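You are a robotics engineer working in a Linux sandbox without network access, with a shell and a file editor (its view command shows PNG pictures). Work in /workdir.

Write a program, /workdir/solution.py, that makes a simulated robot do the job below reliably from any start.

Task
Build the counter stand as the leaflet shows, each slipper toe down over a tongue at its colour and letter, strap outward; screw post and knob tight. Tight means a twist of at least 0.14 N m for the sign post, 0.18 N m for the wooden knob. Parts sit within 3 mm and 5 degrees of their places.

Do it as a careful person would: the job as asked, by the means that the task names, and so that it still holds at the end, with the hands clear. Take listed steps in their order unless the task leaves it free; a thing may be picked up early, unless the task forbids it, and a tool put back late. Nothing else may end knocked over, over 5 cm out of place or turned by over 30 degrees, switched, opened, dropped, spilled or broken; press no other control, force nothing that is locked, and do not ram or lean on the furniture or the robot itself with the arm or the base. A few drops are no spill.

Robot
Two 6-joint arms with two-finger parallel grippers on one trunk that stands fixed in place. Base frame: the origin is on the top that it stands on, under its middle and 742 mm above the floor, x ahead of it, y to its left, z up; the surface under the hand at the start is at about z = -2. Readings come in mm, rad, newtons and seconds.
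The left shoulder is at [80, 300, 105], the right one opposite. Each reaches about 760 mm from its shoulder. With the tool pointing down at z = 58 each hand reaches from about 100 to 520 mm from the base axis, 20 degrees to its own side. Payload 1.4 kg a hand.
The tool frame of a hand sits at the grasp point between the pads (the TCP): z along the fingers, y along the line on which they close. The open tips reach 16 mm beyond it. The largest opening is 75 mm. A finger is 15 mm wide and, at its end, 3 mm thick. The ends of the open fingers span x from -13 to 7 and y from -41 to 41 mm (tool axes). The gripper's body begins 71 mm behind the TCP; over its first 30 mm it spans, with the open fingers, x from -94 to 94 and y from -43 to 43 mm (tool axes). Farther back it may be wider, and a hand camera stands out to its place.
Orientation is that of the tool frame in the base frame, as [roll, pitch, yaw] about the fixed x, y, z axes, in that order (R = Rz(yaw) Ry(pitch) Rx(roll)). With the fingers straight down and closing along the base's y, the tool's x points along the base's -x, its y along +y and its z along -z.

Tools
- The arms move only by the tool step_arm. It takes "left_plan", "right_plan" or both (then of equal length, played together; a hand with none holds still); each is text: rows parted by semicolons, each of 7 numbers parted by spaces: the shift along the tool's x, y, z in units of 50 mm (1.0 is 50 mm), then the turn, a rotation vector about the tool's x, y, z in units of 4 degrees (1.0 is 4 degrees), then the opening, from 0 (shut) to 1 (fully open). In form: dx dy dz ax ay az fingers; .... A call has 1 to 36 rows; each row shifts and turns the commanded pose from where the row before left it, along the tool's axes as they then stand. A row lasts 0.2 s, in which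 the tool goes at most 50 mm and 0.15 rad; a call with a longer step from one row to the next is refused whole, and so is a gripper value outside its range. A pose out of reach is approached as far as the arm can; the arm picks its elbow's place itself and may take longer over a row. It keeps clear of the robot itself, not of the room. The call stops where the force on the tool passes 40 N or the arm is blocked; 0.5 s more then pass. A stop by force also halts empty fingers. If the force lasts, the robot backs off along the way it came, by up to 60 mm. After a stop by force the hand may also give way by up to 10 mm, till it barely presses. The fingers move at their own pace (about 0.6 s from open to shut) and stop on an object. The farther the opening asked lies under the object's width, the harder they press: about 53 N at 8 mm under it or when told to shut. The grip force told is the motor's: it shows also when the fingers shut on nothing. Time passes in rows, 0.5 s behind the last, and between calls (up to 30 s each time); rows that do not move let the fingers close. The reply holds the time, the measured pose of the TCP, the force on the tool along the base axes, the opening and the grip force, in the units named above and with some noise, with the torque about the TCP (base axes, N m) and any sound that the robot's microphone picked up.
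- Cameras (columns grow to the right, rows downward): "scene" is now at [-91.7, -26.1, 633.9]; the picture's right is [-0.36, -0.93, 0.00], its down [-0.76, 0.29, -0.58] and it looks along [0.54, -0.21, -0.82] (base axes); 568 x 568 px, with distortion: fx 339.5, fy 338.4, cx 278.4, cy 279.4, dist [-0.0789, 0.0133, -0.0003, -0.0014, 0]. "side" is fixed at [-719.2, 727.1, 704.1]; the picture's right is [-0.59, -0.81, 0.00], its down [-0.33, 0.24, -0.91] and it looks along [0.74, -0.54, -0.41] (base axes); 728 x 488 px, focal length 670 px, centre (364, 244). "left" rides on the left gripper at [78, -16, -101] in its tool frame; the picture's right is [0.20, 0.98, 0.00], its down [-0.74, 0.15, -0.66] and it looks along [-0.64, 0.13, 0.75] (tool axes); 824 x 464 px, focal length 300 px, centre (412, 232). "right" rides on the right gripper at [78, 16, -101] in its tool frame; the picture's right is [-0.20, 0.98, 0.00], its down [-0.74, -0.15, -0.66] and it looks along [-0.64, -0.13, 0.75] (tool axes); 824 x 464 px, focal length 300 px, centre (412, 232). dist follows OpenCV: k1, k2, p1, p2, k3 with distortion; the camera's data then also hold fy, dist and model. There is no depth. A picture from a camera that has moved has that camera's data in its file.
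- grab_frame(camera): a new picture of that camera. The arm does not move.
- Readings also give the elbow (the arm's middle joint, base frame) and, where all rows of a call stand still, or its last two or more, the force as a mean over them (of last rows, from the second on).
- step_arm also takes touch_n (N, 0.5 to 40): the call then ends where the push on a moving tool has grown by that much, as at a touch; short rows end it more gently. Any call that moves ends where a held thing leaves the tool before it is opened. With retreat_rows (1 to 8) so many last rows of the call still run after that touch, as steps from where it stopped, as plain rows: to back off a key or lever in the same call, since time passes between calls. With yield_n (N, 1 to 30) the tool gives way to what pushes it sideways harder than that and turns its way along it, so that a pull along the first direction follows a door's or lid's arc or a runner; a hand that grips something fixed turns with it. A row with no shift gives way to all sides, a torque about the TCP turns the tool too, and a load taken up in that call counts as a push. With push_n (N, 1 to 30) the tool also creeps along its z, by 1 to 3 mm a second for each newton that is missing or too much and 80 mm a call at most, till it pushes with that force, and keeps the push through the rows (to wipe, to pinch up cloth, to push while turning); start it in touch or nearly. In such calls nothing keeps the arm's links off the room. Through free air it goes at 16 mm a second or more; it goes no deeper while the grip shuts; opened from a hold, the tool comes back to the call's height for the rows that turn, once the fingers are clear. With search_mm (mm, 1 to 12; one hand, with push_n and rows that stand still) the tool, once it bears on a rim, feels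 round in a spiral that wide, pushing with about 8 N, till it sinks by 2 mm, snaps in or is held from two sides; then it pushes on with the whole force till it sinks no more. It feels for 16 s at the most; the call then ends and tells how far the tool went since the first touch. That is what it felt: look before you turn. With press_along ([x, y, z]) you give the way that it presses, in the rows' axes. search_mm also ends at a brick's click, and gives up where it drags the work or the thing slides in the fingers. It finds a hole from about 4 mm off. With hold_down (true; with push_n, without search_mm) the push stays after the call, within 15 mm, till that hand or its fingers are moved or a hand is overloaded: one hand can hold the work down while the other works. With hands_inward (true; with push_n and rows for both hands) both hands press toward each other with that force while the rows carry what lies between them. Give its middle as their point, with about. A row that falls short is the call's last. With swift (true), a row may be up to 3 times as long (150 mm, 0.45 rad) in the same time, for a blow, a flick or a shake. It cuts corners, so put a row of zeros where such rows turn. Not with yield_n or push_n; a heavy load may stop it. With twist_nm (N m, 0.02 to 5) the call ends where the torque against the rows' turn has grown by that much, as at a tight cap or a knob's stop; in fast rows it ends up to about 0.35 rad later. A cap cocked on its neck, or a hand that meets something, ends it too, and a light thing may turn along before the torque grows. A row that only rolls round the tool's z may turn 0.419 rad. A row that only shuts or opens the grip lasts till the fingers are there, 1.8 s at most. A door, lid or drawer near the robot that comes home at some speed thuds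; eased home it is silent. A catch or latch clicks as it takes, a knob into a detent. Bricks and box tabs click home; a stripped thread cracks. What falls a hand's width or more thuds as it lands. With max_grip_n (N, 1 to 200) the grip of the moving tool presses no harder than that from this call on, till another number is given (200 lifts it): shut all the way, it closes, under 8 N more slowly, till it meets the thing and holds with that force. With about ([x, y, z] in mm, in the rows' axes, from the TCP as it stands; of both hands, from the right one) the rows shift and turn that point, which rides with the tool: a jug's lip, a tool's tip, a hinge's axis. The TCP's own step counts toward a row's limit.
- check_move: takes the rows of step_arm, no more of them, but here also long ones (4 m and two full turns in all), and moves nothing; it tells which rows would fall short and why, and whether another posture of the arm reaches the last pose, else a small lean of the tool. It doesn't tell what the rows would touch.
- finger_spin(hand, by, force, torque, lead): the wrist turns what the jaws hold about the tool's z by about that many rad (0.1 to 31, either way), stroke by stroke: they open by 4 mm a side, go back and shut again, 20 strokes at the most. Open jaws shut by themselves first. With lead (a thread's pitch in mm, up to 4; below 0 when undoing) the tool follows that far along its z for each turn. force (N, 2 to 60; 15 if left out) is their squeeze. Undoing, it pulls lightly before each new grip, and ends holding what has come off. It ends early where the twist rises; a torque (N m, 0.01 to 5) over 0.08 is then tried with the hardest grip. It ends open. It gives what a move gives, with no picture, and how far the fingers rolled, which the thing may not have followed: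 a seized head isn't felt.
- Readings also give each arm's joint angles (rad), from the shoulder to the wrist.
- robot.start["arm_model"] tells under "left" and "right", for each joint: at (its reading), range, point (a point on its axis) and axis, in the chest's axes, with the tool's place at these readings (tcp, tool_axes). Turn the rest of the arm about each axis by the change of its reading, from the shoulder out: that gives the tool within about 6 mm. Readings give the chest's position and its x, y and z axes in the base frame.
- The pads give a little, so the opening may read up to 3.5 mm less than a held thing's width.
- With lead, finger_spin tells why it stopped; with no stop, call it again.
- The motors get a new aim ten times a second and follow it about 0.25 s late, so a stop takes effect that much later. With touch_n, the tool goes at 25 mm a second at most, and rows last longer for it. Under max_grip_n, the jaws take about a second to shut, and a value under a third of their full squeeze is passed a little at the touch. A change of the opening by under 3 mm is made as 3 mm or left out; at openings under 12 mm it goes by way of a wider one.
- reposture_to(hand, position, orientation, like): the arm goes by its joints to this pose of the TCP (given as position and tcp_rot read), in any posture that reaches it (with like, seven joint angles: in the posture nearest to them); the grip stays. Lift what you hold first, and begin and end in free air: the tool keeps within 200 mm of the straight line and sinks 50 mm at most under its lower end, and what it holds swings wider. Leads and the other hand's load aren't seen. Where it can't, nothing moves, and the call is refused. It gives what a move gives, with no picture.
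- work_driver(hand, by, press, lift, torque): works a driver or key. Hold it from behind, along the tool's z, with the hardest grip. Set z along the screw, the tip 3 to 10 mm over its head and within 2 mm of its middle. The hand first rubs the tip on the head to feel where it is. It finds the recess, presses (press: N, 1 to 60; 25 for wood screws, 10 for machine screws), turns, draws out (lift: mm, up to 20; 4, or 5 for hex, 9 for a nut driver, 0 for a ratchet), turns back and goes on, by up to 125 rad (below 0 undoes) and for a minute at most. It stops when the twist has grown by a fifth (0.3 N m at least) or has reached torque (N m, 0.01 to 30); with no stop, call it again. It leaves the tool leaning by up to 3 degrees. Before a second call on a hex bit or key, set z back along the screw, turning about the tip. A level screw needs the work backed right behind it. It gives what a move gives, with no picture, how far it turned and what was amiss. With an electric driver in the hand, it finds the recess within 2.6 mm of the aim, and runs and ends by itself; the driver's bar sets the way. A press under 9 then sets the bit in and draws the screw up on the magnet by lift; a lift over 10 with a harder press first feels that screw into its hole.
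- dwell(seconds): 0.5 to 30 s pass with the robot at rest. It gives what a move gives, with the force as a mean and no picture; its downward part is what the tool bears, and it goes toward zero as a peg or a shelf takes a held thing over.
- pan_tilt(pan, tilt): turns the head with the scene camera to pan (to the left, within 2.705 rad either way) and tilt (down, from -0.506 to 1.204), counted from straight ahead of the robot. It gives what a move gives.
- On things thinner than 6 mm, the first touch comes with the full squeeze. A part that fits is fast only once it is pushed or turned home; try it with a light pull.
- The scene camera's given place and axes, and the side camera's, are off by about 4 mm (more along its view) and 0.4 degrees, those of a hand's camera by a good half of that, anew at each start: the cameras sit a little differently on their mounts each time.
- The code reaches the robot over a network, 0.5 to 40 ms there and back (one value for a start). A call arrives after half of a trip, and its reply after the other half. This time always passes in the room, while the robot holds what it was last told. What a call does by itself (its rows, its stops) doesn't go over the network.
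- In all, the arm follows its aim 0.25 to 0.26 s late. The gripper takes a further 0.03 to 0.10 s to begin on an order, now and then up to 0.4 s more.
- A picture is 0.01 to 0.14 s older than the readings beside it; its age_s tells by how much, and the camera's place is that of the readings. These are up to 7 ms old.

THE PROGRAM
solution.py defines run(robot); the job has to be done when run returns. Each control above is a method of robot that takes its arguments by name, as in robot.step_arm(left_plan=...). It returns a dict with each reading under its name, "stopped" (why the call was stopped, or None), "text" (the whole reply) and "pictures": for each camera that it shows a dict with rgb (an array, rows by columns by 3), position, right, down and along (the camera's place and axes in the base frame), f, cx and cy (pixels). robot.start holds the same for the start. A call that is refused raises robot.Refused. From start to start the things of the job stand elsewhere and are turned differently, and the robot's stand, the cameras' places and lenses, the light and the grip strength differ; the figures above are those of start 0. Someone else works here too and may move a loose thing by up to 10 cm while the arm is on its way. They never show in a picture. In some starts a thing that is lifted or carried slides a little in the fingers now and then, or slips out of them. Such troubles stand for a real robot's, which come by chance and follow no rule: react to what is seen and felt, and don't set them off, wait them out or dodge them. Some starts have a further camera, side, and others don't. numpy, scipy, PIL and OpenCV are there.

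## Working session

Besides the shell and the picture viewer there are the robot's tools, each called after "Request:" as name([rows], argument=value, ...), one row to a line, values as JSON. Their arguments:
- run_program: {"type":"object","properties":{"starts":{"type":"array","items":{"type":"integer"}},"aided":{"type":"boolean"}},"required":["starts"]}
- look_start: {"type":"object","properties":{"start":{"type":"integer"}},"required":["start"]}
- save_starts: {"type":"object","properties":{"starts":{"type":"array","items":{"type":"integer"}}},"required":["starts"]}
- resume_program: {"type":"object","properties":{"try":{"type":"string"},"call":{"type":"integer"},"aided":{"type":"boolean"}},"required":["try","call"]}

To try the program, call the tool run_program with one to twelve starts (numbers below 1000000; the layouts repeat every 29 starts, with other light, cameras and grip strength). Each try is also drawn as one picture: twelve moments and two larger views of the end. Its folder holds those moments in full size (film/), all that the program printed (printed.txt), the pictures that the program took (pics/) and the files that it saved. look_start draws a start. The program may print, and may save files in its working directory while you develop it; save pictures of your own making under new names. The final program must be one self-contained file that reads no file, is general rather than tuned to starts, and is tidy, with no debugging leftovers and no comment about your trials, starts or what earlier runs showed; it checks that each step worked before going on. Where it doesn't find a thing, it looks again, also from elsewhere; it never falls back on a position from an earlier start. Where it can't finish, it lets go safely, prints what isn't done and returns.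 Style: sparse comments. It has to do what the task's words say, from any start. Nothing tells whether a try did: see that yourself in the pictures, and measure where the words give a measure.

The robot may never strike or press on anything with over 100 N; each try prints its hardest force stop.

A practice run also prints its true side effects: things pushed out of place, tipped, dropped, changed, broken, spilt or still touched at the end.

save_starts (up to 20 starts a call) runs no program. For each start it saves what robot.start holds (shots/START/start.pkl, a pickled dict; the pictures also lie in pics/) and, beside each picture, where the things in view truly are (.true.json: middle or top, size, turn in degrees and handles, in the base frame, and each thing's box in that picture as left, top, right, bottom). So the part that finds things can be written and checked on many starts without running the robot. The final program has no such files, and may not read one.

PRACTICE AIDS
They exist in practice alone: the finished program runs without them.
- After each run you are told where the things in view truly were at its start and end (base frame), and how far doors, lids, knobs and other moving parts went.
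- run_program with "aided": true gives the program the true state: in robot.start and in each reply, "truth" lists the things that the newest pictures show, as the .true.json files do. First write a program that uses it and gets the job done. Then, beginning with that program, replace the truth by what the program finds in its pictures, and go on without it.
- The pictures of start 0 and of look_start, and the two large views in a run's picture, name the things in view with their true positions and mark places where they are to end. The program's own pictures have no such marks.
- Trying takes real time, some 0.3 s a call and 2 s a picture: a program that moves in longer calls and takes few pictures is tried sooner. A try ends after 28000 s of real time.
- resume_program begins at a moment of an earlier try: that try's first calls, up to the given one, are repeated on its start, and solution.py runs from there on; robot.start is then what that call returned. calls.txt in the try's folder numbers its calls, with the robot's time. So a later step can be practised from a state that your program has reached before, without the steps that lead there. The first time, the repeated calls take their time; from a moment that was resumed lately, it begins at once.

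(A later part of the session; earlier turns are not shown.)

```bash
cd /workdir/dev; cat carry.py
```

```text
# Taking a part, passing it from hand to hand where the grip does not suit its place, and watching it.

STEADY = (0.6, 0.2, 0.6, 0.4, 1.5, 0.4)


class Goal:
    """A pose on the stand, reached straight down from rise above it, with room for a clockwise twist there."""

    def __init__(self, base, T, rise, cost, twist):
        self.base, self.local, self.rise, self.cost, self.twist = base, inv(base()) @ T, rise, cost, twist

    @property
    def T(self):
        return self.base() @ self.local


def offset(thing, T):
    return at(inv(T), thing.place[:3, 3])


def opening(width):
    return min(width + (12 if width < 10 else 16), 75)


def backed(W, way, far):
    """Tool poses drawn back along the fingers (way 0), straight up (1), or between the two."""
    d = way * UP - (1 - way) * W[..., :3, 2]
    out = W.copy()
    out[..., :3, 3] += far * d / (np.linalg.norm(d, axis=-1, keepdims=True) + 1e-9)
    return out


def price(arm, thing, W, widths, rise, lenient=0):
    """Cost of each tool pose for taking or leaving the thing there, and the best way to back off."""
    best, ways = np.full(len(W), np.inf), np.zeros(len(W))
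    for way in (0, 0.5, 1):
        q, room = arm.chain.ik(np.stack([W, backed(W, 1, rise / 2), backed(W, 1, rise), backed(W, way, 36)], 1))
        room, clear = room.min(1) + 0.012 * min(lenient, 2), np.zeros(len(W))
        todo = (room > 0.01) & np.isinf(best) & (way == 0 or thing.name != "post")
        for width in np.unique(widths[todo]):
            i = np.flatnonzero(todo & (widths == width))
            space = arm.space(hand_balls(min(width + 10, 75), 7), [thing.name], True)
            gaps = space.gaps(q[i].reshape(-1, 6), 25).reshape(len(i), 4, 2, -1)
            gaps[:, :, 1, -2 * len(FINGER_BALLS):] = 8 + 8 * (gaps[:, :, 1, -2 * len(FINGER_BALLS):] - 8)
            clear[i] = gaps.min((1, 2, 3)) + lenient
        ok = todo & (clear > 8)
        best[ok] = 0.12 / (room[ok] + 0.03) + 5 / (clear[ok] - 5.5) + 0.3 * way + 2 * np.maximum(q[ok, 0, 1] - 0.7, 0)
        ways[ok] = way
    return best, ways


class Carrier(Scout):
    HANDOVER = 3.0

    def goal(self, T, rise, cost=0.0, twist=0.0):
        return Goal(self.rig.cal.base, T, rise, cost, twist)

    def place_costs(self, arm, thing, G, widths, goals, lenient=0):
        W = np.concatenate([goal.T @ G for goal in goals])
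        rise, widths = np.repeat([goal.rise for goal in goals], len(G))[:, None], np.tile(widths, len(goals))
        cost, ways = price(arm, thing, W, widths, rise, lenient)
        for share, forfeit in ((0.5, np.inf), (1, 3), (1.5, 1), (2, 0.5)) if goals[0].twist else ():
            ok = np.isfinite(cost)
            W = np.concatenate([goal.T @ pose(rz(-goal.twist * share)) @ G for goal in goals])
            cost[ok] += np.where(np.isinf(price(arm, thing, W[ok], widths[ok], 0, lenient)[0]), forfeit, 0)
        return cost.reshape(len(goals), -1) + [[goal.cost] for goal in goals], ways.reshape(len(goals), -1)

    def sharing(self, thing, G, width):
        """Cost of each of the thing's grasps for a second hand, while one holds it by G."""
        if not hasattr(thing, "hands"):
            hands = [np.vstack([hand_balls(opening(w)), PALM_BALLS - [0, 0, 40, 0]]) for w in thing.widths]
            thing.hands = np.array([at(g, h[:, :3]) for g, h in zip(thing.grasps, hands)]), hands[0][:, 3]
        first = hand_balls(opening(width))
        facing = thing.grasps[:, :3, 2] @ G[:3, 2]
        cost, i = np.full(len(facing), np.inf), np.flatnonzero((facing < 0.5) & (thing.costs < MAKESHIFT))
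        clear = ball_gaps(thing.hands[0][i], thing.hands[1], at(G, first[:, :3]), first[:, 3]).min((1, 2), initial=40)
        cost[i] = np.where(clear > 9, 8 / np.maximum(clear - 5, 1) + np.maximum(facing[i], 0) * 3, np.inf)
        return cost + self.HANDOVER

    def values(self, thing, goals, depth):
        """For each arm and grasp, the cost of getting the thing to a goal with at most depth handovers."""
        some, like = thing.kinds
        values = [self.place_costs(arm, thing, thing.grasps[some], thing.widths[some], goals)[0].min(0)[like] + thing.costs
                  for arm in self.rig.arms]
        if depth and not hasattr(type(thing), "pairs"):
            type(thing).pairs = np.array([self.sharing(thing, G, w) for G, w in zip(thing.grasps, thing.widths)])
        for _ in range(depth):
            values = [np.minimum(values[k], (thing.pairs + values[1 - k]).min(1) + thing.costs) for k in (0, 1)]
        return values

    def bring(self, thing, goals):
        """Get the thing into a hand that can set it at one of the goals; gives that goal and the way to back off."""
        for _ in range(12):
            if not thing.hand:
                self.take(thing, goals)
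                continue
            cost, ways = self.place_costs(thing.hand, thing, inv(thing.grip)[None], np.array([thing.width]), goals)
            k = int(cost.argmin())
            note("bring", thing.name, thing.hand.name, cost.min())
            if cost.min() < 6 or not self.hand_over(thing, goals, cost.min()):
                if np.isfinite(cost.min()):
                    return goals[k], ways[k, 0]
                self.put_down(thing, goals)
        raise Trouble("no way to bring the %s to its place" % thing.name)

    def holds(self, thing):
        """The tool's poses for the thing's grasps; on a fallen thing they are shallower where the table is in the way."""
        W = thing.T @ thing.grasps
        if thing.fallen:
            W = np.array([above(T, width, self.level(thing, T[:3, 3]), UP, 8) for T, width in zip(W, thing.widths)])
        return W

    def pick_costs(self, thing, goals):
        """Cost of the whole way to a goal for each arm and first grasp, and the ways to approach."""
        W = self.holds(thing)
        costs, ways = zip(*(price(arm, thing, W, thing.widths, thing.lift, thing.cramped) for arm in self.rig.arms))
        for depth in (0, 2):
            total = np.array(costs) + np.minimum(self.values(thing, goals, depth), MAKESHIFT + thing.costs) + thing.misses
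            if total.min() < 7:
                break
        return total, np.array(ways)

    def take(self, thing, goals):
        rig, rack = self.rig, self.rig.things["rack"]
        holder = rack if thing in rack.seats else thing
        self.glance(holder)
        self.make_sure(holder)
        total, ways = self.pick_costs(thing, goals)
        k, g = np.unravel_index(total.argmin(), total.shape)
        draggable = thing.pad and holder is thing and thing.drags < 3 + thing.cramped
        if draggable and total[k, g] > MAKESHIFT and self.drag(thing, goals):
            return
        if thing.cramped < 6 and (np.isinf(total[k, g]) or thing.misses[k, g] > thing.cramped + 1):
            thing.cramped += 2
            return
        if np.isinf(total[k, g]):
            holder.rough = True
            raise Trouble("neither hand can take the %s" % thing.name)
        arm, G, width, way = rig.arms[k], thing.grasps[g], thing.widths[g], ways[k, g]
        note("TAKE", thing.name, arm.name, "grasp", g, G[:3, 3], G[:3, 2], width, "cost", total[k, g], way)
        arm.opening = opening(width)
        planned = self.holds(thing)[g]
        thing.misses[k] += 0.7 * (np.abs(thing.grasps - G).max((1, 2)) < 0.4)
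        try:
            self.approach(arm, planned, way)
        except Blocked:
            return self.get_clear(arm)
        if self.glance(holder):
            thing.misses = 0 * thing.misses
            return
        view = arm.look()
        rig.sight_base(view)
        rig.loosen(thing, [4, 4, 1.5, 2, 2, 5] if thing.fallen else thing.spread, thing.level_axes(thing.T))
        fit = rig.sight(thing, view, 0.7 if thing.misses[k, g] < 1 else 0.35)
        if not fit.ok and fit.shown > 30:
            holder.rough = True
            return
        W = self.holds(thing)[g]
        cost = price(arm, thing, W[None], np.array([width]), thing.lift, thing.cramped + 2)[0][0]
        if apart(W, planned)[0] > 12 or np.isinf(cost):
            return
        flat = np.ptp(at(thing.T, thing.points)[:, 2]) < 6
        squaring, width = thing.gripped(G, width)
        if self.close_on(arm, shifted(W, -3 * flat * UP), way, width, thing):
            rack.fill({tongue: seat for tongue, seat in rack.seats.items() if tongue is not thing})
            if thing.soft:
                arm.grip(9, 5)
            self.attach(thing, arm, width, thing.T @ squaring)
            thing.source, thing.misses, thing.cramped = thing.T, 0 * thing.misses, 0
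            arm.line(shifted(arm.T, thing.lift * thing.rising()), 9)
            if total[k, g] > MAKESHIFT:
                self.put_down(thing, goals)

    def approach(self, arm, W, way):
        """Go to where the fingers can slide on to W: from behind it, or failing that from beside it."""
        q, room = arm.chain.ik(np.array([backed(W, way, far) for far in (60, 48, 36, 18, 0)]))
        self.give_way(arm, q, 50)
        try:
            self.travel(arm, q[np.argmax(np.where(room > 0, arm.space().clearance(q, 14), -99)[:3])], q[3:])
        except Blocked:
            poses = [backed(W, way, far) @ pose(p=[x, 0, 0]) for far in (45, 30) for x in (-25, 25, -38, 38)]
            beside, room = arm.chain.ik(np.array(poses))
            clear = np.where(room > 0, arm.space().clearance(beside, 14), 0)
            if clear.max() < 5:
                raise
            self.travel(arm, beside[clear.argmax()], q[3:])

    def travel(self, arm, q, onward=()):
        self.give_way(arm, q, 25)
        if not arm.space().path(arm.q, q, 20, 25):
            self.give_way(arm, q, np.inf)
        arm.goto(q, onward)

    def get_clear(self, arm):
        for _ in range(2):
            if arm.space().clearance(arm.q)[0] < 4:
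                if not arm.held:
                    arm.jaws(max(arm.opening, arm.gap + 10))
                self.withdraw(arm)

    def close_on(self, arm, W, way, width, thing):
        start, wide = arm.T, arm.opening
        stop = arm.trace([backed(W, way, 30), backed(W, way, 1.5)], 10)
        miss = at(inv(W), arm.T[:3, 3])
        if not stop and (abs(miss[1]) > 1 or np.linalg.norm(miss) > 2):
            stop = arm.line(W, 2)
        if not stop:
            arm.grip(thing.squeeze, 2 if thing.squeeze > 20 else 9)
        note("closed", arm.gap, width, arm.squeeze, miss, untwist(inv(W) @ arm.T) * [1, 1, 1, 57, 57, 57])
        if not stop and max(width - thing.give, 0.3 * width) < arm.gap < width + 5:
            return True
        arm.jaws(wide)
        arm.line(start)
        return False

    def attach(self, thing, arm, width, T):
        thing.hand, thing.width, thing.grip, arm.held = arm, width, inv(arm.T) @ T, thing
        thing.squash(inv(thing.grip), min(arm.gap / width, 1))

    def check_held(self, thing, spread=(2, 1, 2, 1.5, 3, 1.5), beside=None):
        rig = self.rig
        thing.squash(inv(thing.grip), min(thing.hand.gap / thing.width, 1))
        views = [thing.hand.look(), thing.hand.other.look()]
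        for view in views:
            rig.sight_base(view)
            if beside:
                rig.sight(beside, view)
        rig.loosen(thing, spread)
        fits = {view: rig.sight(thing, view) for view in views}
        seen = any(fit.ok for fit in fits.values())
        if thing.hand.gap < 0.3 * thing.width and not seen:
            thing.hand.lose()
        views = [view for view in views if fits[view].ok or not self.blends(view, thing)]
        if (seen or len(views) < 2) and all(fits[view].ok or fits[view].shown < 30 for view in views):
            return
        self.seek_in_hand(thing, views)
        rig.loosen(thing, (5, 1, 5, 2, 6, 2))
        if not any([rig.sight(thing, view).ok for view in views[::-1]]):
            raise Trouble("the %s is not in the hand as expected" % thing.name)

    def blends(self, view, thing):
        """Whether something of the thing's own colour lies behind it; that line of sight is avoided from then on."""
        C, (own, near) = at(inv(view.T) @ thing.place, thing.points), np.zeros((2, view.h, view.w), np.uint8)
        view.hide(C, 1, own)
        view.hide(C, int(20 * view.f[0] / max(C[:, 2].mean(), 60)), near)
        evidence = self.evidence(view, thing)[near > 0]
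        if (evidence > 0).sum() <= 0.8 * own.sum() + 0.2 * np.count_nonzero(evidence):
            return False
        self.shun(view.arm, thing)
        note("BLENDS", view.arm.name, *self.rig.backdrops[-1])
        return True

    def shun(self, arm, thing):
        self.rig.backdrops.append((thing.colour, unit(at(thing.place, thing.middle) - arm.camera()[:3, 3])))

    def seek_in_hand(self, thing, views):
        """Find how far the thing has swung and slid between the pads."""
        clues, tool = [(view, self.evidence(view, thing)) for view in views], thing.hand.T

        def slid(x):
            return pose(ry(x[2] * DEG), [x[0], 0, x[1]]) @ thing.grip

        def value(x):
            return sum(agreement(view, thing, tool @ slid(x), evidence)[0] for view, evidence in clues) - np.abs(x).sum() / 1500

        x = max(product((-10, 0, 10), (-10, 0, 10), range(-90, 91, 5)), key=value)
        for step in (4, 2):
            x = max((np.add(x, d) for d in product((-step, 0, step), repeat=3)), key=value)
        note("SLID", thing.name, x, value(x), value((0, 0, 0)))
        thing.grip = slid(x)

    def release(self, thing, way, gap=None):
        arm = thing.hand
        arm.let_go()
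        arm.jaws(gap or min(thing.width + 10, 75))
        self.withdraw(arm, way)

    def withdraw(self, arm, way=None):
        """Back off by the planned way if there is one within reach, else by the clearest."""
        start, shares = arm.T, (0.15, 0.3, 0.6, 1, 1)
        anywhere = [shifted(start, 45 * unit(d)) for d in (-start[:3, 2], UP, *self.rig.rng.normal(size=(200, 3)))]
        for poses in [anywhere] if way is None else [[backed(start, way, far) for far in (36, 48, 60)], anywhere]:
            q, room = arm.chain.ik(np.array([[blend(start, T, s) for s in shares] for T in poses]))
            clear = arm.space().clearance(q.reshape(-1, 6), 12).reshape(room.shape).sum(1)
            if room.min(1).max() > -0.02:
                return arm.line(poses[np.argmax(np.where(room.min(1) > -0.02, clear, -np.inf))], 12)

    def put_down(self, thing, goals=None):
        """Lay what a hand holds on a free spot from which it can be brought to the goals; the knob may go on the rack."""
        rig, arm, rack, n = self.rig, thing.hand, self.rig.things["rack"], 8000 if thing.swings else 3000
        rests = rig.rng.integers(int(isinstance(thing, Post)), len(thing.rests), n)
        T = np.tile(np.eye(4), (n, 1, 1))
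        T[:, :3, :3] = spin(2, rig.rng.uniform(0, 2 * np.pi, n))
        T[:, :3, 3] = rig.rng.uniform([140, -560, rig.floor + 1], [520, 560, rig.floor + 1], (n, 3))
        raised = (np.arange(n) < 600) & (rests == 0) & isinstance(thing, Knob) & (not rack.seats)
        T[raised, :3, 3] = at(rack.T, np.outer(rig.rng.integers(-2, 3, raised.sum()), [0, 40, 0]) + 23 * UP)
        T = T @ np.array([pose(p=at(rest, thing.middle) * [-1, -1, 0]) @ rest for rest in thing.rests])[rests]
        T[:, :3, :3] = T[:, :3, :3] @ spin(2, rig.rng.uniform(0, 2 * np.pi, n) * bool(thing.swings))
        room = np.where(raised, 11, self.room(thing, T))
        cost, ways = price(arm, thing, T @ inv(thing.grip), np.full(n, thing.width), 30, 2)
        cost += np.where(room > 10, 40 / np.maximum(room, 1), np.inf) + 4 * (rests > 0)
        order, kinds = np.argsort(cost + rig.rng.uniform(0, 2, n))[:np.isfinite(cost).sum()], rests - raised
        spots = np.array([k for kind in np.unique(kinds) for k in order[kinds[order] == kind][:30]], int)
        if not len(spots):
            raise Trouble("no room to put the %s down" % thing.name)
        values = self.values(thing, goals, 2) if goals else ()
        for k in spots if goals else ():
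            cost[k] += self.prospect(thing, T[k], values)
        k = spots[cost[spots].argmin()]
        note("PUT DOWN", thing.name, T[k, :3, 3], rests[k], cost[k])
        self.travel(arm, arm.chain.ik(shifted(T[k], 30 * UP) @ inv(thing.grip))[0])
        arm.line(shifted(T[k], -2 * UP) @ inv(thing.grip), 5)
        self.release(thing, ways[k])
        thing.T[2, 3] = T[k, 2, 3] - 1
        thing.rough, thing.fallen = not raised[k], rests[k] > 0 or isinstance(thing, Tongue)

    def drag(self, thing, goals):
        """Draw a flat thing that no hand can take to a better spot with the tips of the shut fingers; it trails behind them."""
        rig, n, best = self.rig, 3000, (np.inf,)
        ways = rig.rng.uniform(-120, 120, (n, 3)) * [1, 1, 0]
        top = at(thing.T, thing.pad) + 100 * UP
        top[2] -= min(ray_entry(solid, top, -UP[None], 0)[0] for solid in thing.solids(thing.T))
        askew = wrap(heading(top - at(thing.T, thing.middle)) - np.arctan2(ways[:, 1], ways[:, 0]))
        T = np.tile(np.eye(4), (3, n, 1, 1))
        for S, share in zip(T, (0.4, 0.7, 1)):
            S[:, :3, :3] = spin(2, 2 * np.arctan(np.tan(askew / 2) * np.exp(-share * np.linalg.norm(ways, axis=1) / 130)) - askew)
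            S[:, :3, 3] = top + share * ways
        T = T @ shifted(thing.T, -top)
        room, values, hand = self.room(thing, T).min(0), self.values(thing, goals, 2), hand_balls(0)
        W = np.tile(np.eye(4), (5, n, 1, 1))
        W[..., :3, :3] = R = Rot.from_euler("ZYZ", rig.rng.uniform([0, 115, 0], [360, 180, 360], (n, 3)) * DEG).as_matrix()
        tip = hand[(R[:, 2] @ hand[:, :3].T - hand[:, 3]).argmin(1)]
        for S, (share, rise) in zip(W, ((0, 30), (0, 0), (0.5, 0), (1, 0), (1, 30))):
            S[:, :3, 3] = top + share * ways + (rise + tip[:, 3:]) * UP - np.einsum("nij,nj->ni", R, tip[:, :3])
        for arm in (arm for arm in rig.arms if not arm.held):
            (q, reach), space = arm.chain.ik(W), arm.space(hand_balls(0, 12), [thing.name], True)
            for k in np.flatnonzero((reach.min(0) > 0.05) & (tip[:, 2] > 5) & (room > min(15, self.room(thing, thing.T))))[:150]:
                clear = space.clearance(q[:, k], 30).min()
                if clear > 10:
                    cost = self.prospect(thing, T[2, k], values) + 40 / (clear - 5) + 60 / (max(room[k], 0) + 5)
                    cost += abs(np.linalg.norm(ways[k]) - 80) / 15
                    best = min(best, (cost + np.linalg.norm(T[2, k, :3, 3] - arm.chain.foot) / 50, k, arm))
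        if np.isinf(best[0]):
            return False
        _, k, arm = best
        note("DRAG", thing.name, arm.name, best[0], ways[k], W[0, k, :3, 2], thing.T[:3, 3], T[2, k, :3, 3], heading(thing.T[:3, 1]), heading(T[2, k, :3, 1]))
        arm.grip(20)
        self.approach(arm, W[1, k], 1)
        arm.trace([W[0, k], W[1, k]], 8)
        arm.trace([W[1, k], W[3, k], W[3, k], W[4, k]], 6, np.outer([3, 3, 0, 0], -UP) + np.outer([0, 2.5, 0, 0], unit(ways[k])))
        thing.T, thing.rough, thing.fallen, thing.drags = T[2, k], True, True, thing.drags + 1
        return True

    def room(self, thing, T):
        """How far the thing at these poses is from all others, and from the end of what is known to be table."""
        P = thing.cloud[:, :3] @ np.swapaxes(T[..., :3, :3], -1, -2) + T[..., None, :3, 3]
        solids = self.rig.arms[0].space(ignore=[thing.name]).solids
        inside = 30 - (P[..., :2] @ self.rig.table[:, :2].T + self.rig.table[:, 2]).max((-1, -2))
        return np.min([inside] + [(solid_distance(s, P) - thing.cloud[:, 3]).min(-1) for s in solids], 0)

    def prospect(self, thing, T, values):
        """Cost of taking the thing from T once the stand is full."""
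        self.rig.fixed["slippers"] = [drum(self.rig.cal.base(), 114, 0, 166)]
        costs = [(price(arm, thing, T @ thing.grasps, thing.widths, thing.lift)[0] + v).min()
                 for arm, v in zip(self.rig.arms, values)]
        del self.rig.fixed["slippers"]
        return min(50, *costs)

    def meetings(self, thing, G):
        """Postures in which the hand that has the thing offers it so that the other can take it by G, best first."""
        giver, taker, rng, n = thing.hand, thing.hand.other, self.rig.rng, 12000
        T = np.tile(np.eye(4), (n, 1, 1))
        T[:, :3, :3] = Rot.random(n, rng).as_matrix()
        T[:, :3, 3] = rng.uniform([170, -130, 110], [480, 130, 380], (n, 3)) - T[:, :3, :3] @ thing.middle
        back = pose(p=[0, 0, -55])
        (qa, ra), (qb, rb) = (arm.chain.ik(np.stack([T @ g, T @ g @ back], 1))
                              for arm, g in ((giver, inv(thing.grip)), (taker, G)))
        room = np.minimum(ra.min(1), rb.min(1))
        cost = 0.25 / np.maximum(room, 0.01) + travel(qa[:, 0], giver.q) / 900 + T[:, 2, 3] / 300
        found = []
        spaces = [giver.space(alone=True), taker.space(hand_balls(75), alone=True)]
        for i in [i for i in np.argsort(cost)[:120] if room[i] > 0.08]:
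            if min(space.clearance(q[i], 31).min() for space, q in zip(spaces, (qa, qb))) > 30:
                both = [arm_balls(arm.chain, q[i, 0], PALM_BALLS[:2]) for arm, q in ((giver, qa), (taker, qb))]
                if ball_gaps(both[0][0], wary(both[0][1]), both[1][0], wary(both[1][1])).min() > 25:
                    found.append((cost[i], qa[i, 0]))
                    break
        return found

    def hand_over(self, thing, goals, limit):
        rig, giver, taker = self.rig, thing.hand, thing.hand.other
        total = self.sharing(thing, inv(thing.grip), thing.width) + self.values(thing, goals, 1)[rig.arms.index(taker)]
        best = (limit + 1, None, None)
        for g in np.argsort(total)[:40]:
            if total[g] + 1.5 < best[0]:
                options = [(total[g] + cost, g, q) for cost, q in self.meetings(thing, thing.grasps[g])]
                best = min([best, *options], key=lambda option: option[0])
        _, g, q = best
        if g is None:
            return False
        G, width = thing.grasps[g], thing.widths[g]
        note("PASS", thing.name, "to", taker.name, g, G[:3, 3], G[:3, 2], width, total[g], best[0])
        self.give_way(giver, q, 40)
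        self.travel(giver, q)
        taker.opening = opening(width + 4)
        taker.goto(taker.chain.ik(backed(thing.place @ G, 0, 55))[0])
        self.check_held(thing)
        T = thing.place
        if np.isinf(self.sharing(thing, inv(thing.grip), thing.width - 8)[g]) or taker.chain.ik(T @ G)[1] < 0:
            return True
        if thing.soft:
            giver.grip(thing.squeeze)
        if self.close_on(taker, T @ G, 0, width, thing):
            giver.held = None
            if thing.soft:
                for arm, force in ((taker, 14), (giver, 3), (giver, 1)):
                    arm.grip(force)
                giver.jaws(thing.width + 2)
            giver.jaws(opening(thing.width))
            if thing.soft:
                taker.grip(8)
            self.attach(thing, taker, width, T)
            giver.line(backed(giver.T, 0, 55), 14)
            self.check_held(thing)
        return True

    def watch(self, arm, points, names, postures):
        """Bring the idle hand's camera to where it sees the points from another side than the working hand's does."""
        rig, watcher, middle = self.rig, arm.other, np.mean(points, 0)
        own, (P, r) = unit(middle - arm.camera()[:3, 3]), arm.balls(np.array(postures))
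        avoid = P, r + 25
        q, C = (a[:900] for a in watcher.viewpoints(points, 140, 480, 0, 70, count=20000))
        room = watcher.space()
        room.other = avoid
        q, C = np.vstack([watcher.q, q]), np.vstack([[watcher.camera()], C])
        free = np.concatenate([room.clearance(some, 27) > 26 for some in np.array_split(q, len(q) // 60 + 1)])
        stay, free[0] = free[0] and watcher.frames(points), True
        q, eyes = q[free], C[free, :3, 3]
        far = np.linalg.norm(middle - eyes, axis=1)
        rays = (middle - eyes) / far[:, None]
        cost = far / 150 + 2.5 * (rays @ own) ** 2 + travel(q, watcher.q) / 1500
        cost += 3 * np.maximum(0.4 - np.abs(rays @ arm.T[:3, 1]), 0)
        cost += sum(3 * ramp(rays @ ray, 0.7, 0.95) for colour, ray in rig.backdrops if colour == arm.held.colour)
        cost[0] += -0.8 if stay else 99
        body = arm_balls(arm.chain, arm.q, hand_balls(arm.gap))
        order = np.argsort(cost)[:150]
        q, cost = q[order], cost[order] + [5 * (1 - rig.visible(eye, points, body, names).mean()) for eye in eyes[order]]
        note("watch", len(free), free.sum(), cost.min())
        if not (stay and order[cost.argmin()] == 0) and not watcher.take_best(q[order != 0], cost[order != 0], 24):
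            watcher.park(postures)
```

```bash
cd /workdir/dev; cat lib.py | head -90; awk '$1+0>=1082 && $1+0<=1170' ../runs/045_start152/log.txt | cut -c1-170
```

```text
import os,sys,pickle,glob,time
for _f in 'geo kin plan vis models parts see arm scout carry job'.split():
    _p=f'/workdir/dev/{_f}.py'
    if os.path.exists(_p): exec(compile(open(_p).read(),_p,'exec'))
from PIL import Image
np.set_printoptions(precision=2,suppress=True,linewidth=170)
def save(a,name='a'):
    Image.fromarray(np.clip(a,0,255).astype(np.uint8)).save(f'/workdir/v/{name}.jpg',quality=92)
def tile(ims,cols):
    h=max(i.shape[0] for i in ims);w=max(i.shape[1] for i in ims)
    M=np.zeros(((len(ims)+cols-1)//cols*h,cols*w,3),np.uint8)
    for k,i in enumerate(ims):
        if i.ndim==2: i=np.dstack([i]*3)
        M[k//cols*h:k//cols*h+i.shape[0],k%cols*w:k%cols*w+i.shape[1]]=np.clip(i,0,255)
    return M
def tget(tr,n): return [t for t in tr if n in t['name']]
def tpose(t): return pose(rz(t['yaw']*DEG),t['centre'])
def draw(v,fit=None,k=0,C=None,outline=None,T=None,S=1,img=None,col=(0,255,0)):
    im=cv2.resize(np.clip(v.rgb*np.where(v.hidden,.8,1)[...,None],0,255).astype(np.uint8),None,fx=S,fy=S,interpolation=cv2.INTER_CUBIC) if img is None else img
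    C=v.T if C is None else C
    if T is None and fit is not None: T=fit.T
    def dots(uv,c):
        for u in np.clip((uv+.5)*S-.5,-99,9999): cv2.circle(im,tuple(u.round().astype(int)),1 if S>1 else 0,c,-1)
    if outline:
        M=inv(C)@T
        for g in outline(inv(M)[:3,3]): dots(v.pixels(at(M,g[1])),col)
    if fit is not None: dots(fit.hits,(255,0,0))
    return im
def rdir(run): return sorted(glob.glob(f'/workdir/runs/{run}*'),key=len)[0]
def load(run,n=None):
    f=run if n is None else rdir(run)+f'/views/{n:04d}.pkl'
    d=pickle.load(open(f,'rb')); d['pic']['rgb']=cv2.imdecode(d['pic']['rgb'],1)
    v=View(d['pic'],d['cast']); v.T=d['T']; v.d=d; v.n=int(f[-8:-4])
    if d['cam']!='scene':
        a=d['arms'][d['cam']]
        for h in hand_hulls(1 if d['cam']=='right' else -1,a['gap']): v.hide(at(inv(a['mount']),h))
    return v
def tagged(run,tag):
    return [f for f in sorted(glob.glob(rdir(run)+'/views/*.pkl')) if tag in pickle.load(open(f,'rb'))['tag']]
def sends(run):
    f=open(rdir(run)+'/sends.pkl','rb'); S=[]
    while True:
        try: S.append(pickle.load(f))
        except EOFError: return S
def plot(series,w=400,h=260,title=''):
    im=np.full((h,w,3),255,np.uint8); X=np.concatenate([s[0] for s in series]);Y=np.concatenate([s[1] for s in series])
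    x0,x1,y0,y1=X.min(),X.max()+1e-9,Y.min(),Y.max()+1e-9
    f=lambda x,y:(int(30+(x-x0)/(x1-x0)*(w-40)),int(h-18-(y-y0)/(y1-y0)*(h-36)))
    if y0<0<y1: cv2.line(im,f(x0,0),f(x1,0),(180,180,180))
    for k,s in enumerate(series):
        for x,y in zip(*s[:2]): cv2.circle(im,f(x,y),2,[(255,0,0),(0,0,255),(0,160,0),(200,120,0),(160,0,160),(0,160,160)][k%6],-1)
    for t,p in ((title,(w//3,12)),('%.3g'%y1,(0,20)),('%.3g'%y0,(0,h-20)),('%.3g'%x0,(25,h-3)),('%.3g'%x1,(w-45,h-3))): cv2.putText(im,t,p,0,.38,(0,0,0))
    return im

_TH={}
def mk(k,s):
    if k not in _TH: _TH[k]=Rack([]) if k=='rack' else Tongue(k) if 'tongue' in k else Slipper(k,k.split()[0]) if ' ' in k else globals()[k.capitalize()]()
    t=_TH[k]
    if s.get('foot'): t.shape(t.model(t.colour,s['foot']))
    return t
def placed(v,k):
    s=v.d['things'][k]; return v.d['arms'][s['hand']]['T']@s['grip'] if s['hand'] else s['T']
def show(run,ns,names=(),cols=2,name='a',scale=1):
    ims=[]
    for n in ns:
        v=load(run,n); im=draw(v,outline=base_outline([]),T=v.d['base'])
        for k in names: im=draw(v,outline=mk(k,v.d['things'][k]).outline,T=placed(v,k),img=im)
        cv2.putText(im,'%d %s'%(n,v.d['cam']),(5,18),0,.6,(255,255,0),2); ims.append(cv2.resize(im,None,fx=scale,fy=scale,interpolation=cv2.INTER_AREA))
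    save(tile(ims,cols),name)
def zoom(run,ns,names,centre,half=70,S=4,cols=2,name='a',raw=False):
    ims=[]
    for n in ns:
        v=load(run,n); im=draw(v,S=S) if raw else draw(v,outline=base_outline([]),T=v.d['base'],S=S)
        for k in names: im=draw(v,outline=mk(k,v.d['things'][k]).outline,T=placed(v,k),img=im,S=S)
        c=np.clip(v.project(centre(v)).round().astype(int),half,[v.w-half,v.h-half])
        im=im[(c[1]-half)*S:(c[1]+half)*S,(c[0]-half)*S:(c[0]+half)*S].copy()
        cv2.putText(im,'%d %s'%(n,v.d['cam']),(5,18),0,.6,(255,255,0),2); ims.append(im)
    save(tile(ims,cols),name)
def cpload(run,n): return pickle.load(open(rdir(run)+f'/cp{n}.pkl','rb'))
def rigat(run,n):
    d=cpload(run,n); st=pickle.load(open('/workdir/shots/0/start.pkl','rb'))
    class R: start=st; Refused=KeyError
    rig=Rig(R); vars(rig.cal).update(d['cal']); vars(rig).update(d['rig'])
    for a,s in zip(rig.arms,d['arms']): vars(a.drive).update(s.pop('drive')); vars(a).update(s); a.set_limits(); a.chain.stance=a.stance()
    for k,s in d['things'].items():
        kind,hand=s.pop('kind'),s.pop('hand'); t=rig.things[k]; seats=s.pop('seats'); s.pop('misses',0); vars(t).update(s)
        if kind=='Slipper': t.wear(t.foot)
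        if kind=='Rack': t.fill({rig.things[n]:T for n,T in seats.items()})
        if hand: t.hand=rig.arms[hand=='right']; t.hand.held=t
    job=Job(rig); job.tongues,job.slippers=({k:rig.things[n] for k,n in d.items()} for d in getattr(rig,'jobstate',({},{})))
1082.4 closed 23.80 25 53.70 [0.8 -0.7 -1.8] [0.35 -0.76 -0.69 0.13 0.07 -0.01]
1084.3 bring post right 1.98
1090.2 watch 901 432 4.37
1096.7   pic 599 right the post
1096.7   pic 600 left the post
1096.7   base right False 1 1.00 [-0.03 0.26 0.30 0.01 0.00 -0.00 0.01] 0.23
1096.7   base left True 46 0.99 [-0.9 1.7 -0.0 -0.0 0.0 0.1 -0.0] 5.95
1096.7   sight post right True 57 0.96 23 [-2.5 1.4 0.8 0.6 0.5 -0.1 0.0] 1.11
1096.7   sight post left False 104 0.48 19 [-6.4 2.9 -0.2 1.2 2.5 0.1 -0.1] 1.11
1096.7 SLID post [2.0 2.0 2.0] 0.42 0.39
1096.7   sight post left False 105 0.50 55 [-1.8 -3.7 1.4 -1.1 0.9 0.0 -0.1] 1.11
1096.7   sight post right True 55 0.96 43 [4.1 -0.7 2.8 -0.2 -1.4 0.0 -0.0] 0.39
1100.2   pic 602 right the post
1100.2   pic 603 left the post
1100.2   base right False 1 1.00 [-0.02 0.23 0.27 0.01 0.00 -0.00 0.01] 0.39
1100.2   base left True 46 0.99 [-0.14 0.19 0.11 -0.00 0.02 0.04 0.01] 0.43
1100.2   sight post right True 55 0.96 10 [0.07 -0.12 -0.06 -0.04 -0.04 -0.00 0.02] 0.03
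1100.2   sight post left True 88 0.67 11 [2.6 -2.3 1.3 -0.6 -0.9 -0.0 -0.0] 4.38
1100.2 feel 1 4
1104.4    settle [1.00 -1.00 1.00 -1.00 -1.00 1.00] [1.8 -7.9 4.8 -4.0 -0.8 -4.4] [10.1 -26.3 8.7 -31.1 -7.3 2.8] [-0.9 -0.2 -2.5]
1106.5    settle [1.00 -1.00 1.00 -1.00 -1.00 1.00] [-2.7 2.8 2.3 -4.2 -0.9 1.4] [7.3 -23.5 11.1 -35.9 -8.1 4.3] [-1.0 1.3 1.7]
1108.6    settle [1.00 -1.00 1.00 -1.00 -1.00 1.00] [0.7 -0.3 3.1 -1.3 1.9 -1.3] [9.2 -24.8 13.3 -35.5 -5.7 2.5] [0.51 -0.65 0.77]
1110.8    settle [1.00 -1.00 1.00 -1.00 -1.00 1.00] [-0.3 0.5 5.1 -3.8 2.5 -1.9] [8.6 -24.2 17.2 -38.7 -4.0 1.1] [0.1 -0.3 1.5]
1113.9 seat 0 [1.6 -0.9 -0.0] [4.0 0.4 3.8]
1115.6 DESYNC right [1.5 -24.4 34.9 -24.7 2.4 0.7] 4.80 0.01
1116.4   pic 612 right the post
1116.4   pic 613 left the post
1116.4   base right False 3 1.00 [-0.08 -0.02 0.02 -0.00 0.00 0.00 0.00] 4.38
1116.4   base left True 46 1.00 [-0.10 0.11 -0.01 0.00 0.02 0.04 0.02] 0.26
1116.4   sight post right True 53 0.95 10 [-1.1 0.3 -0.1 0.1 0.3 -0.0 0.1] 0.17
1116.4   sight post left True 104 0.55 11 [1.0 -1.7 1.2 -0.4 -0.5 -0.0 -0.0] 4.47
1116.4 feel 1 4
1120.3    settle [1.00 -1.00 1.00 -1.00 -1.00 1.00] [-2.8 -3.6 -0.5 4.3 3.7 -4.7] [5.4 -20.1 2.6 -24.3 -1.6 2.8] [0.6 1.1 -1.4]
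1122.4    settle [1.00 -1.00 1.00 -1.00 -1.00 1.00] [-1.5 -1.3 5.7 -9.2 -0.2 0.5] [4.0 -22.4 9.2 -34.3 -1.7 3.4] [-1.8 0.5 0.3]
1124.6    settle [1.00 -1.00 1.00 -1.00 -1.00 1.00] [1.0 -0.6 2.9 -1.5 -2.3 0.9] [5.7 -22.4 9.9 -31.2 -3.9 4.2] [0.37 0.09 0.70]
1127.7 seat 1 [-0.1 0.5 -6.0] [1.7 -1.6 1.2]
1127.7   pic 619 right the post
1127.7   pic 620 left the post
1127.7   base right False 2 1.00 [-0.14 0.13 0.24 0.01 0.01 -0.00 0.01] 4.47
1127.7   base left True 46 1.00 [-0.11 0.03 -0.19 -0.01 0.01 0.09 0.02] 0.90
1127.7   sight post right True 40 0.96 10 [-1.8 -0.3 -0.3 -0.1 0.5 -0.0 0.1] 0.88
1127.7   sight post left False 82 0.49 10 [0.17 -0.18 0.02 0.03 0.20 0.02 -0.17] 0.88
1127.7 SLID post [-16.0 12.0 -84.0] 0.44 0.08
1127.7   sight post left False 46 0.00 39 [0.00 0.00 0.00 0.00 0.00 0.00 0.00] 0.88
1127.7   sight post right False 39 0.16 51 [-0.21 0.45 -0.30 0.09 0.17 0.07 0.00] 0.88
1127.7 CHECKPOINT 620 
1127.7 TROUBLE the post is not in the hand as expected
1131.7 bring post right inf
1131.7 PASS post to left 268 [0.0 0.0 100.0] [-0.00 -1.00 -0.00] 25 9.44 10.70
1149.8   pic 628 right the post
1149.8   pic 629 left the post
1149.8   base right True 71 1.00 [-1.0 -0.7 -0.3 0.0 0.1 0.0 0.0] 4.29
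1149.8   base left False 15 0.93 [-0.14 -0.45 -0.47 -0.01 -0.01 0.02 0.01] 4.29
1149.8   sight post right False 47 0.12 26 [0.58 -0.83 0.22 -0.09 -0.13 -0.07 -0.00] 4.29
1149.8   sight post left False 122 0.01 30 [11.3 -2.6 0.4 -0.7 -2.7 0.0 -0.0] 4.29
1149.8 SLID post [14.0 6.0 85.0] 0.38 -0.21
1149.8   sight post left True 27 0.95 114 [-0.98 0.26 0.00 0.05 0.20 0.00 -0.00] 0.00
1149.8   sight post right True 74 0.82 28 [-0.9 -4.1 1.2 -1.1 0.3 0.2 -0.1] 0.68
1149.8 bring post right 5.00
1160.7 watch 901 373 4.97
1168.0   pic 635 right the post
1168.0   pic 636 left the post
1168.0   base right False 0 0.00 [0.00 0.00 0.00 0.00 0.00 0.00 0.00] 0.68
1168.0   base left True 60 0.92 [0.21 0.29 0.58 0.01 -0.01 0.01 0.15] 0.52
1168.0   sight post right True 67 0.84 23 [-2.0 0.3 -0.1 0.1 0.7 0.1 -0.1] 0.24
1168.0   sight post left False 74 0.15 13 [0.69 -0.11 1.00 -0.05 -0.14 -0.02 0.02] 0.24
1168.0 SLID post [8.0 -8.0 -34.0] 0.77 0.33
1168.0   sight post left False 33 0.14 49 [2.2 -1.3 -4.5 -0.5 -1.1 0.0 -0.0] 0.24
1168.0   sight post right True 78 0.79 62 [-98.8 25.2 17.7 7.6 29.5 0.7 0.1] 32.48
1168.0 bring post right inf
1168.0 PASS post to left 238 [0.0 0.0 100.0] [-0.97 -0.26 -0.00] 25 9.44 10.88
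```

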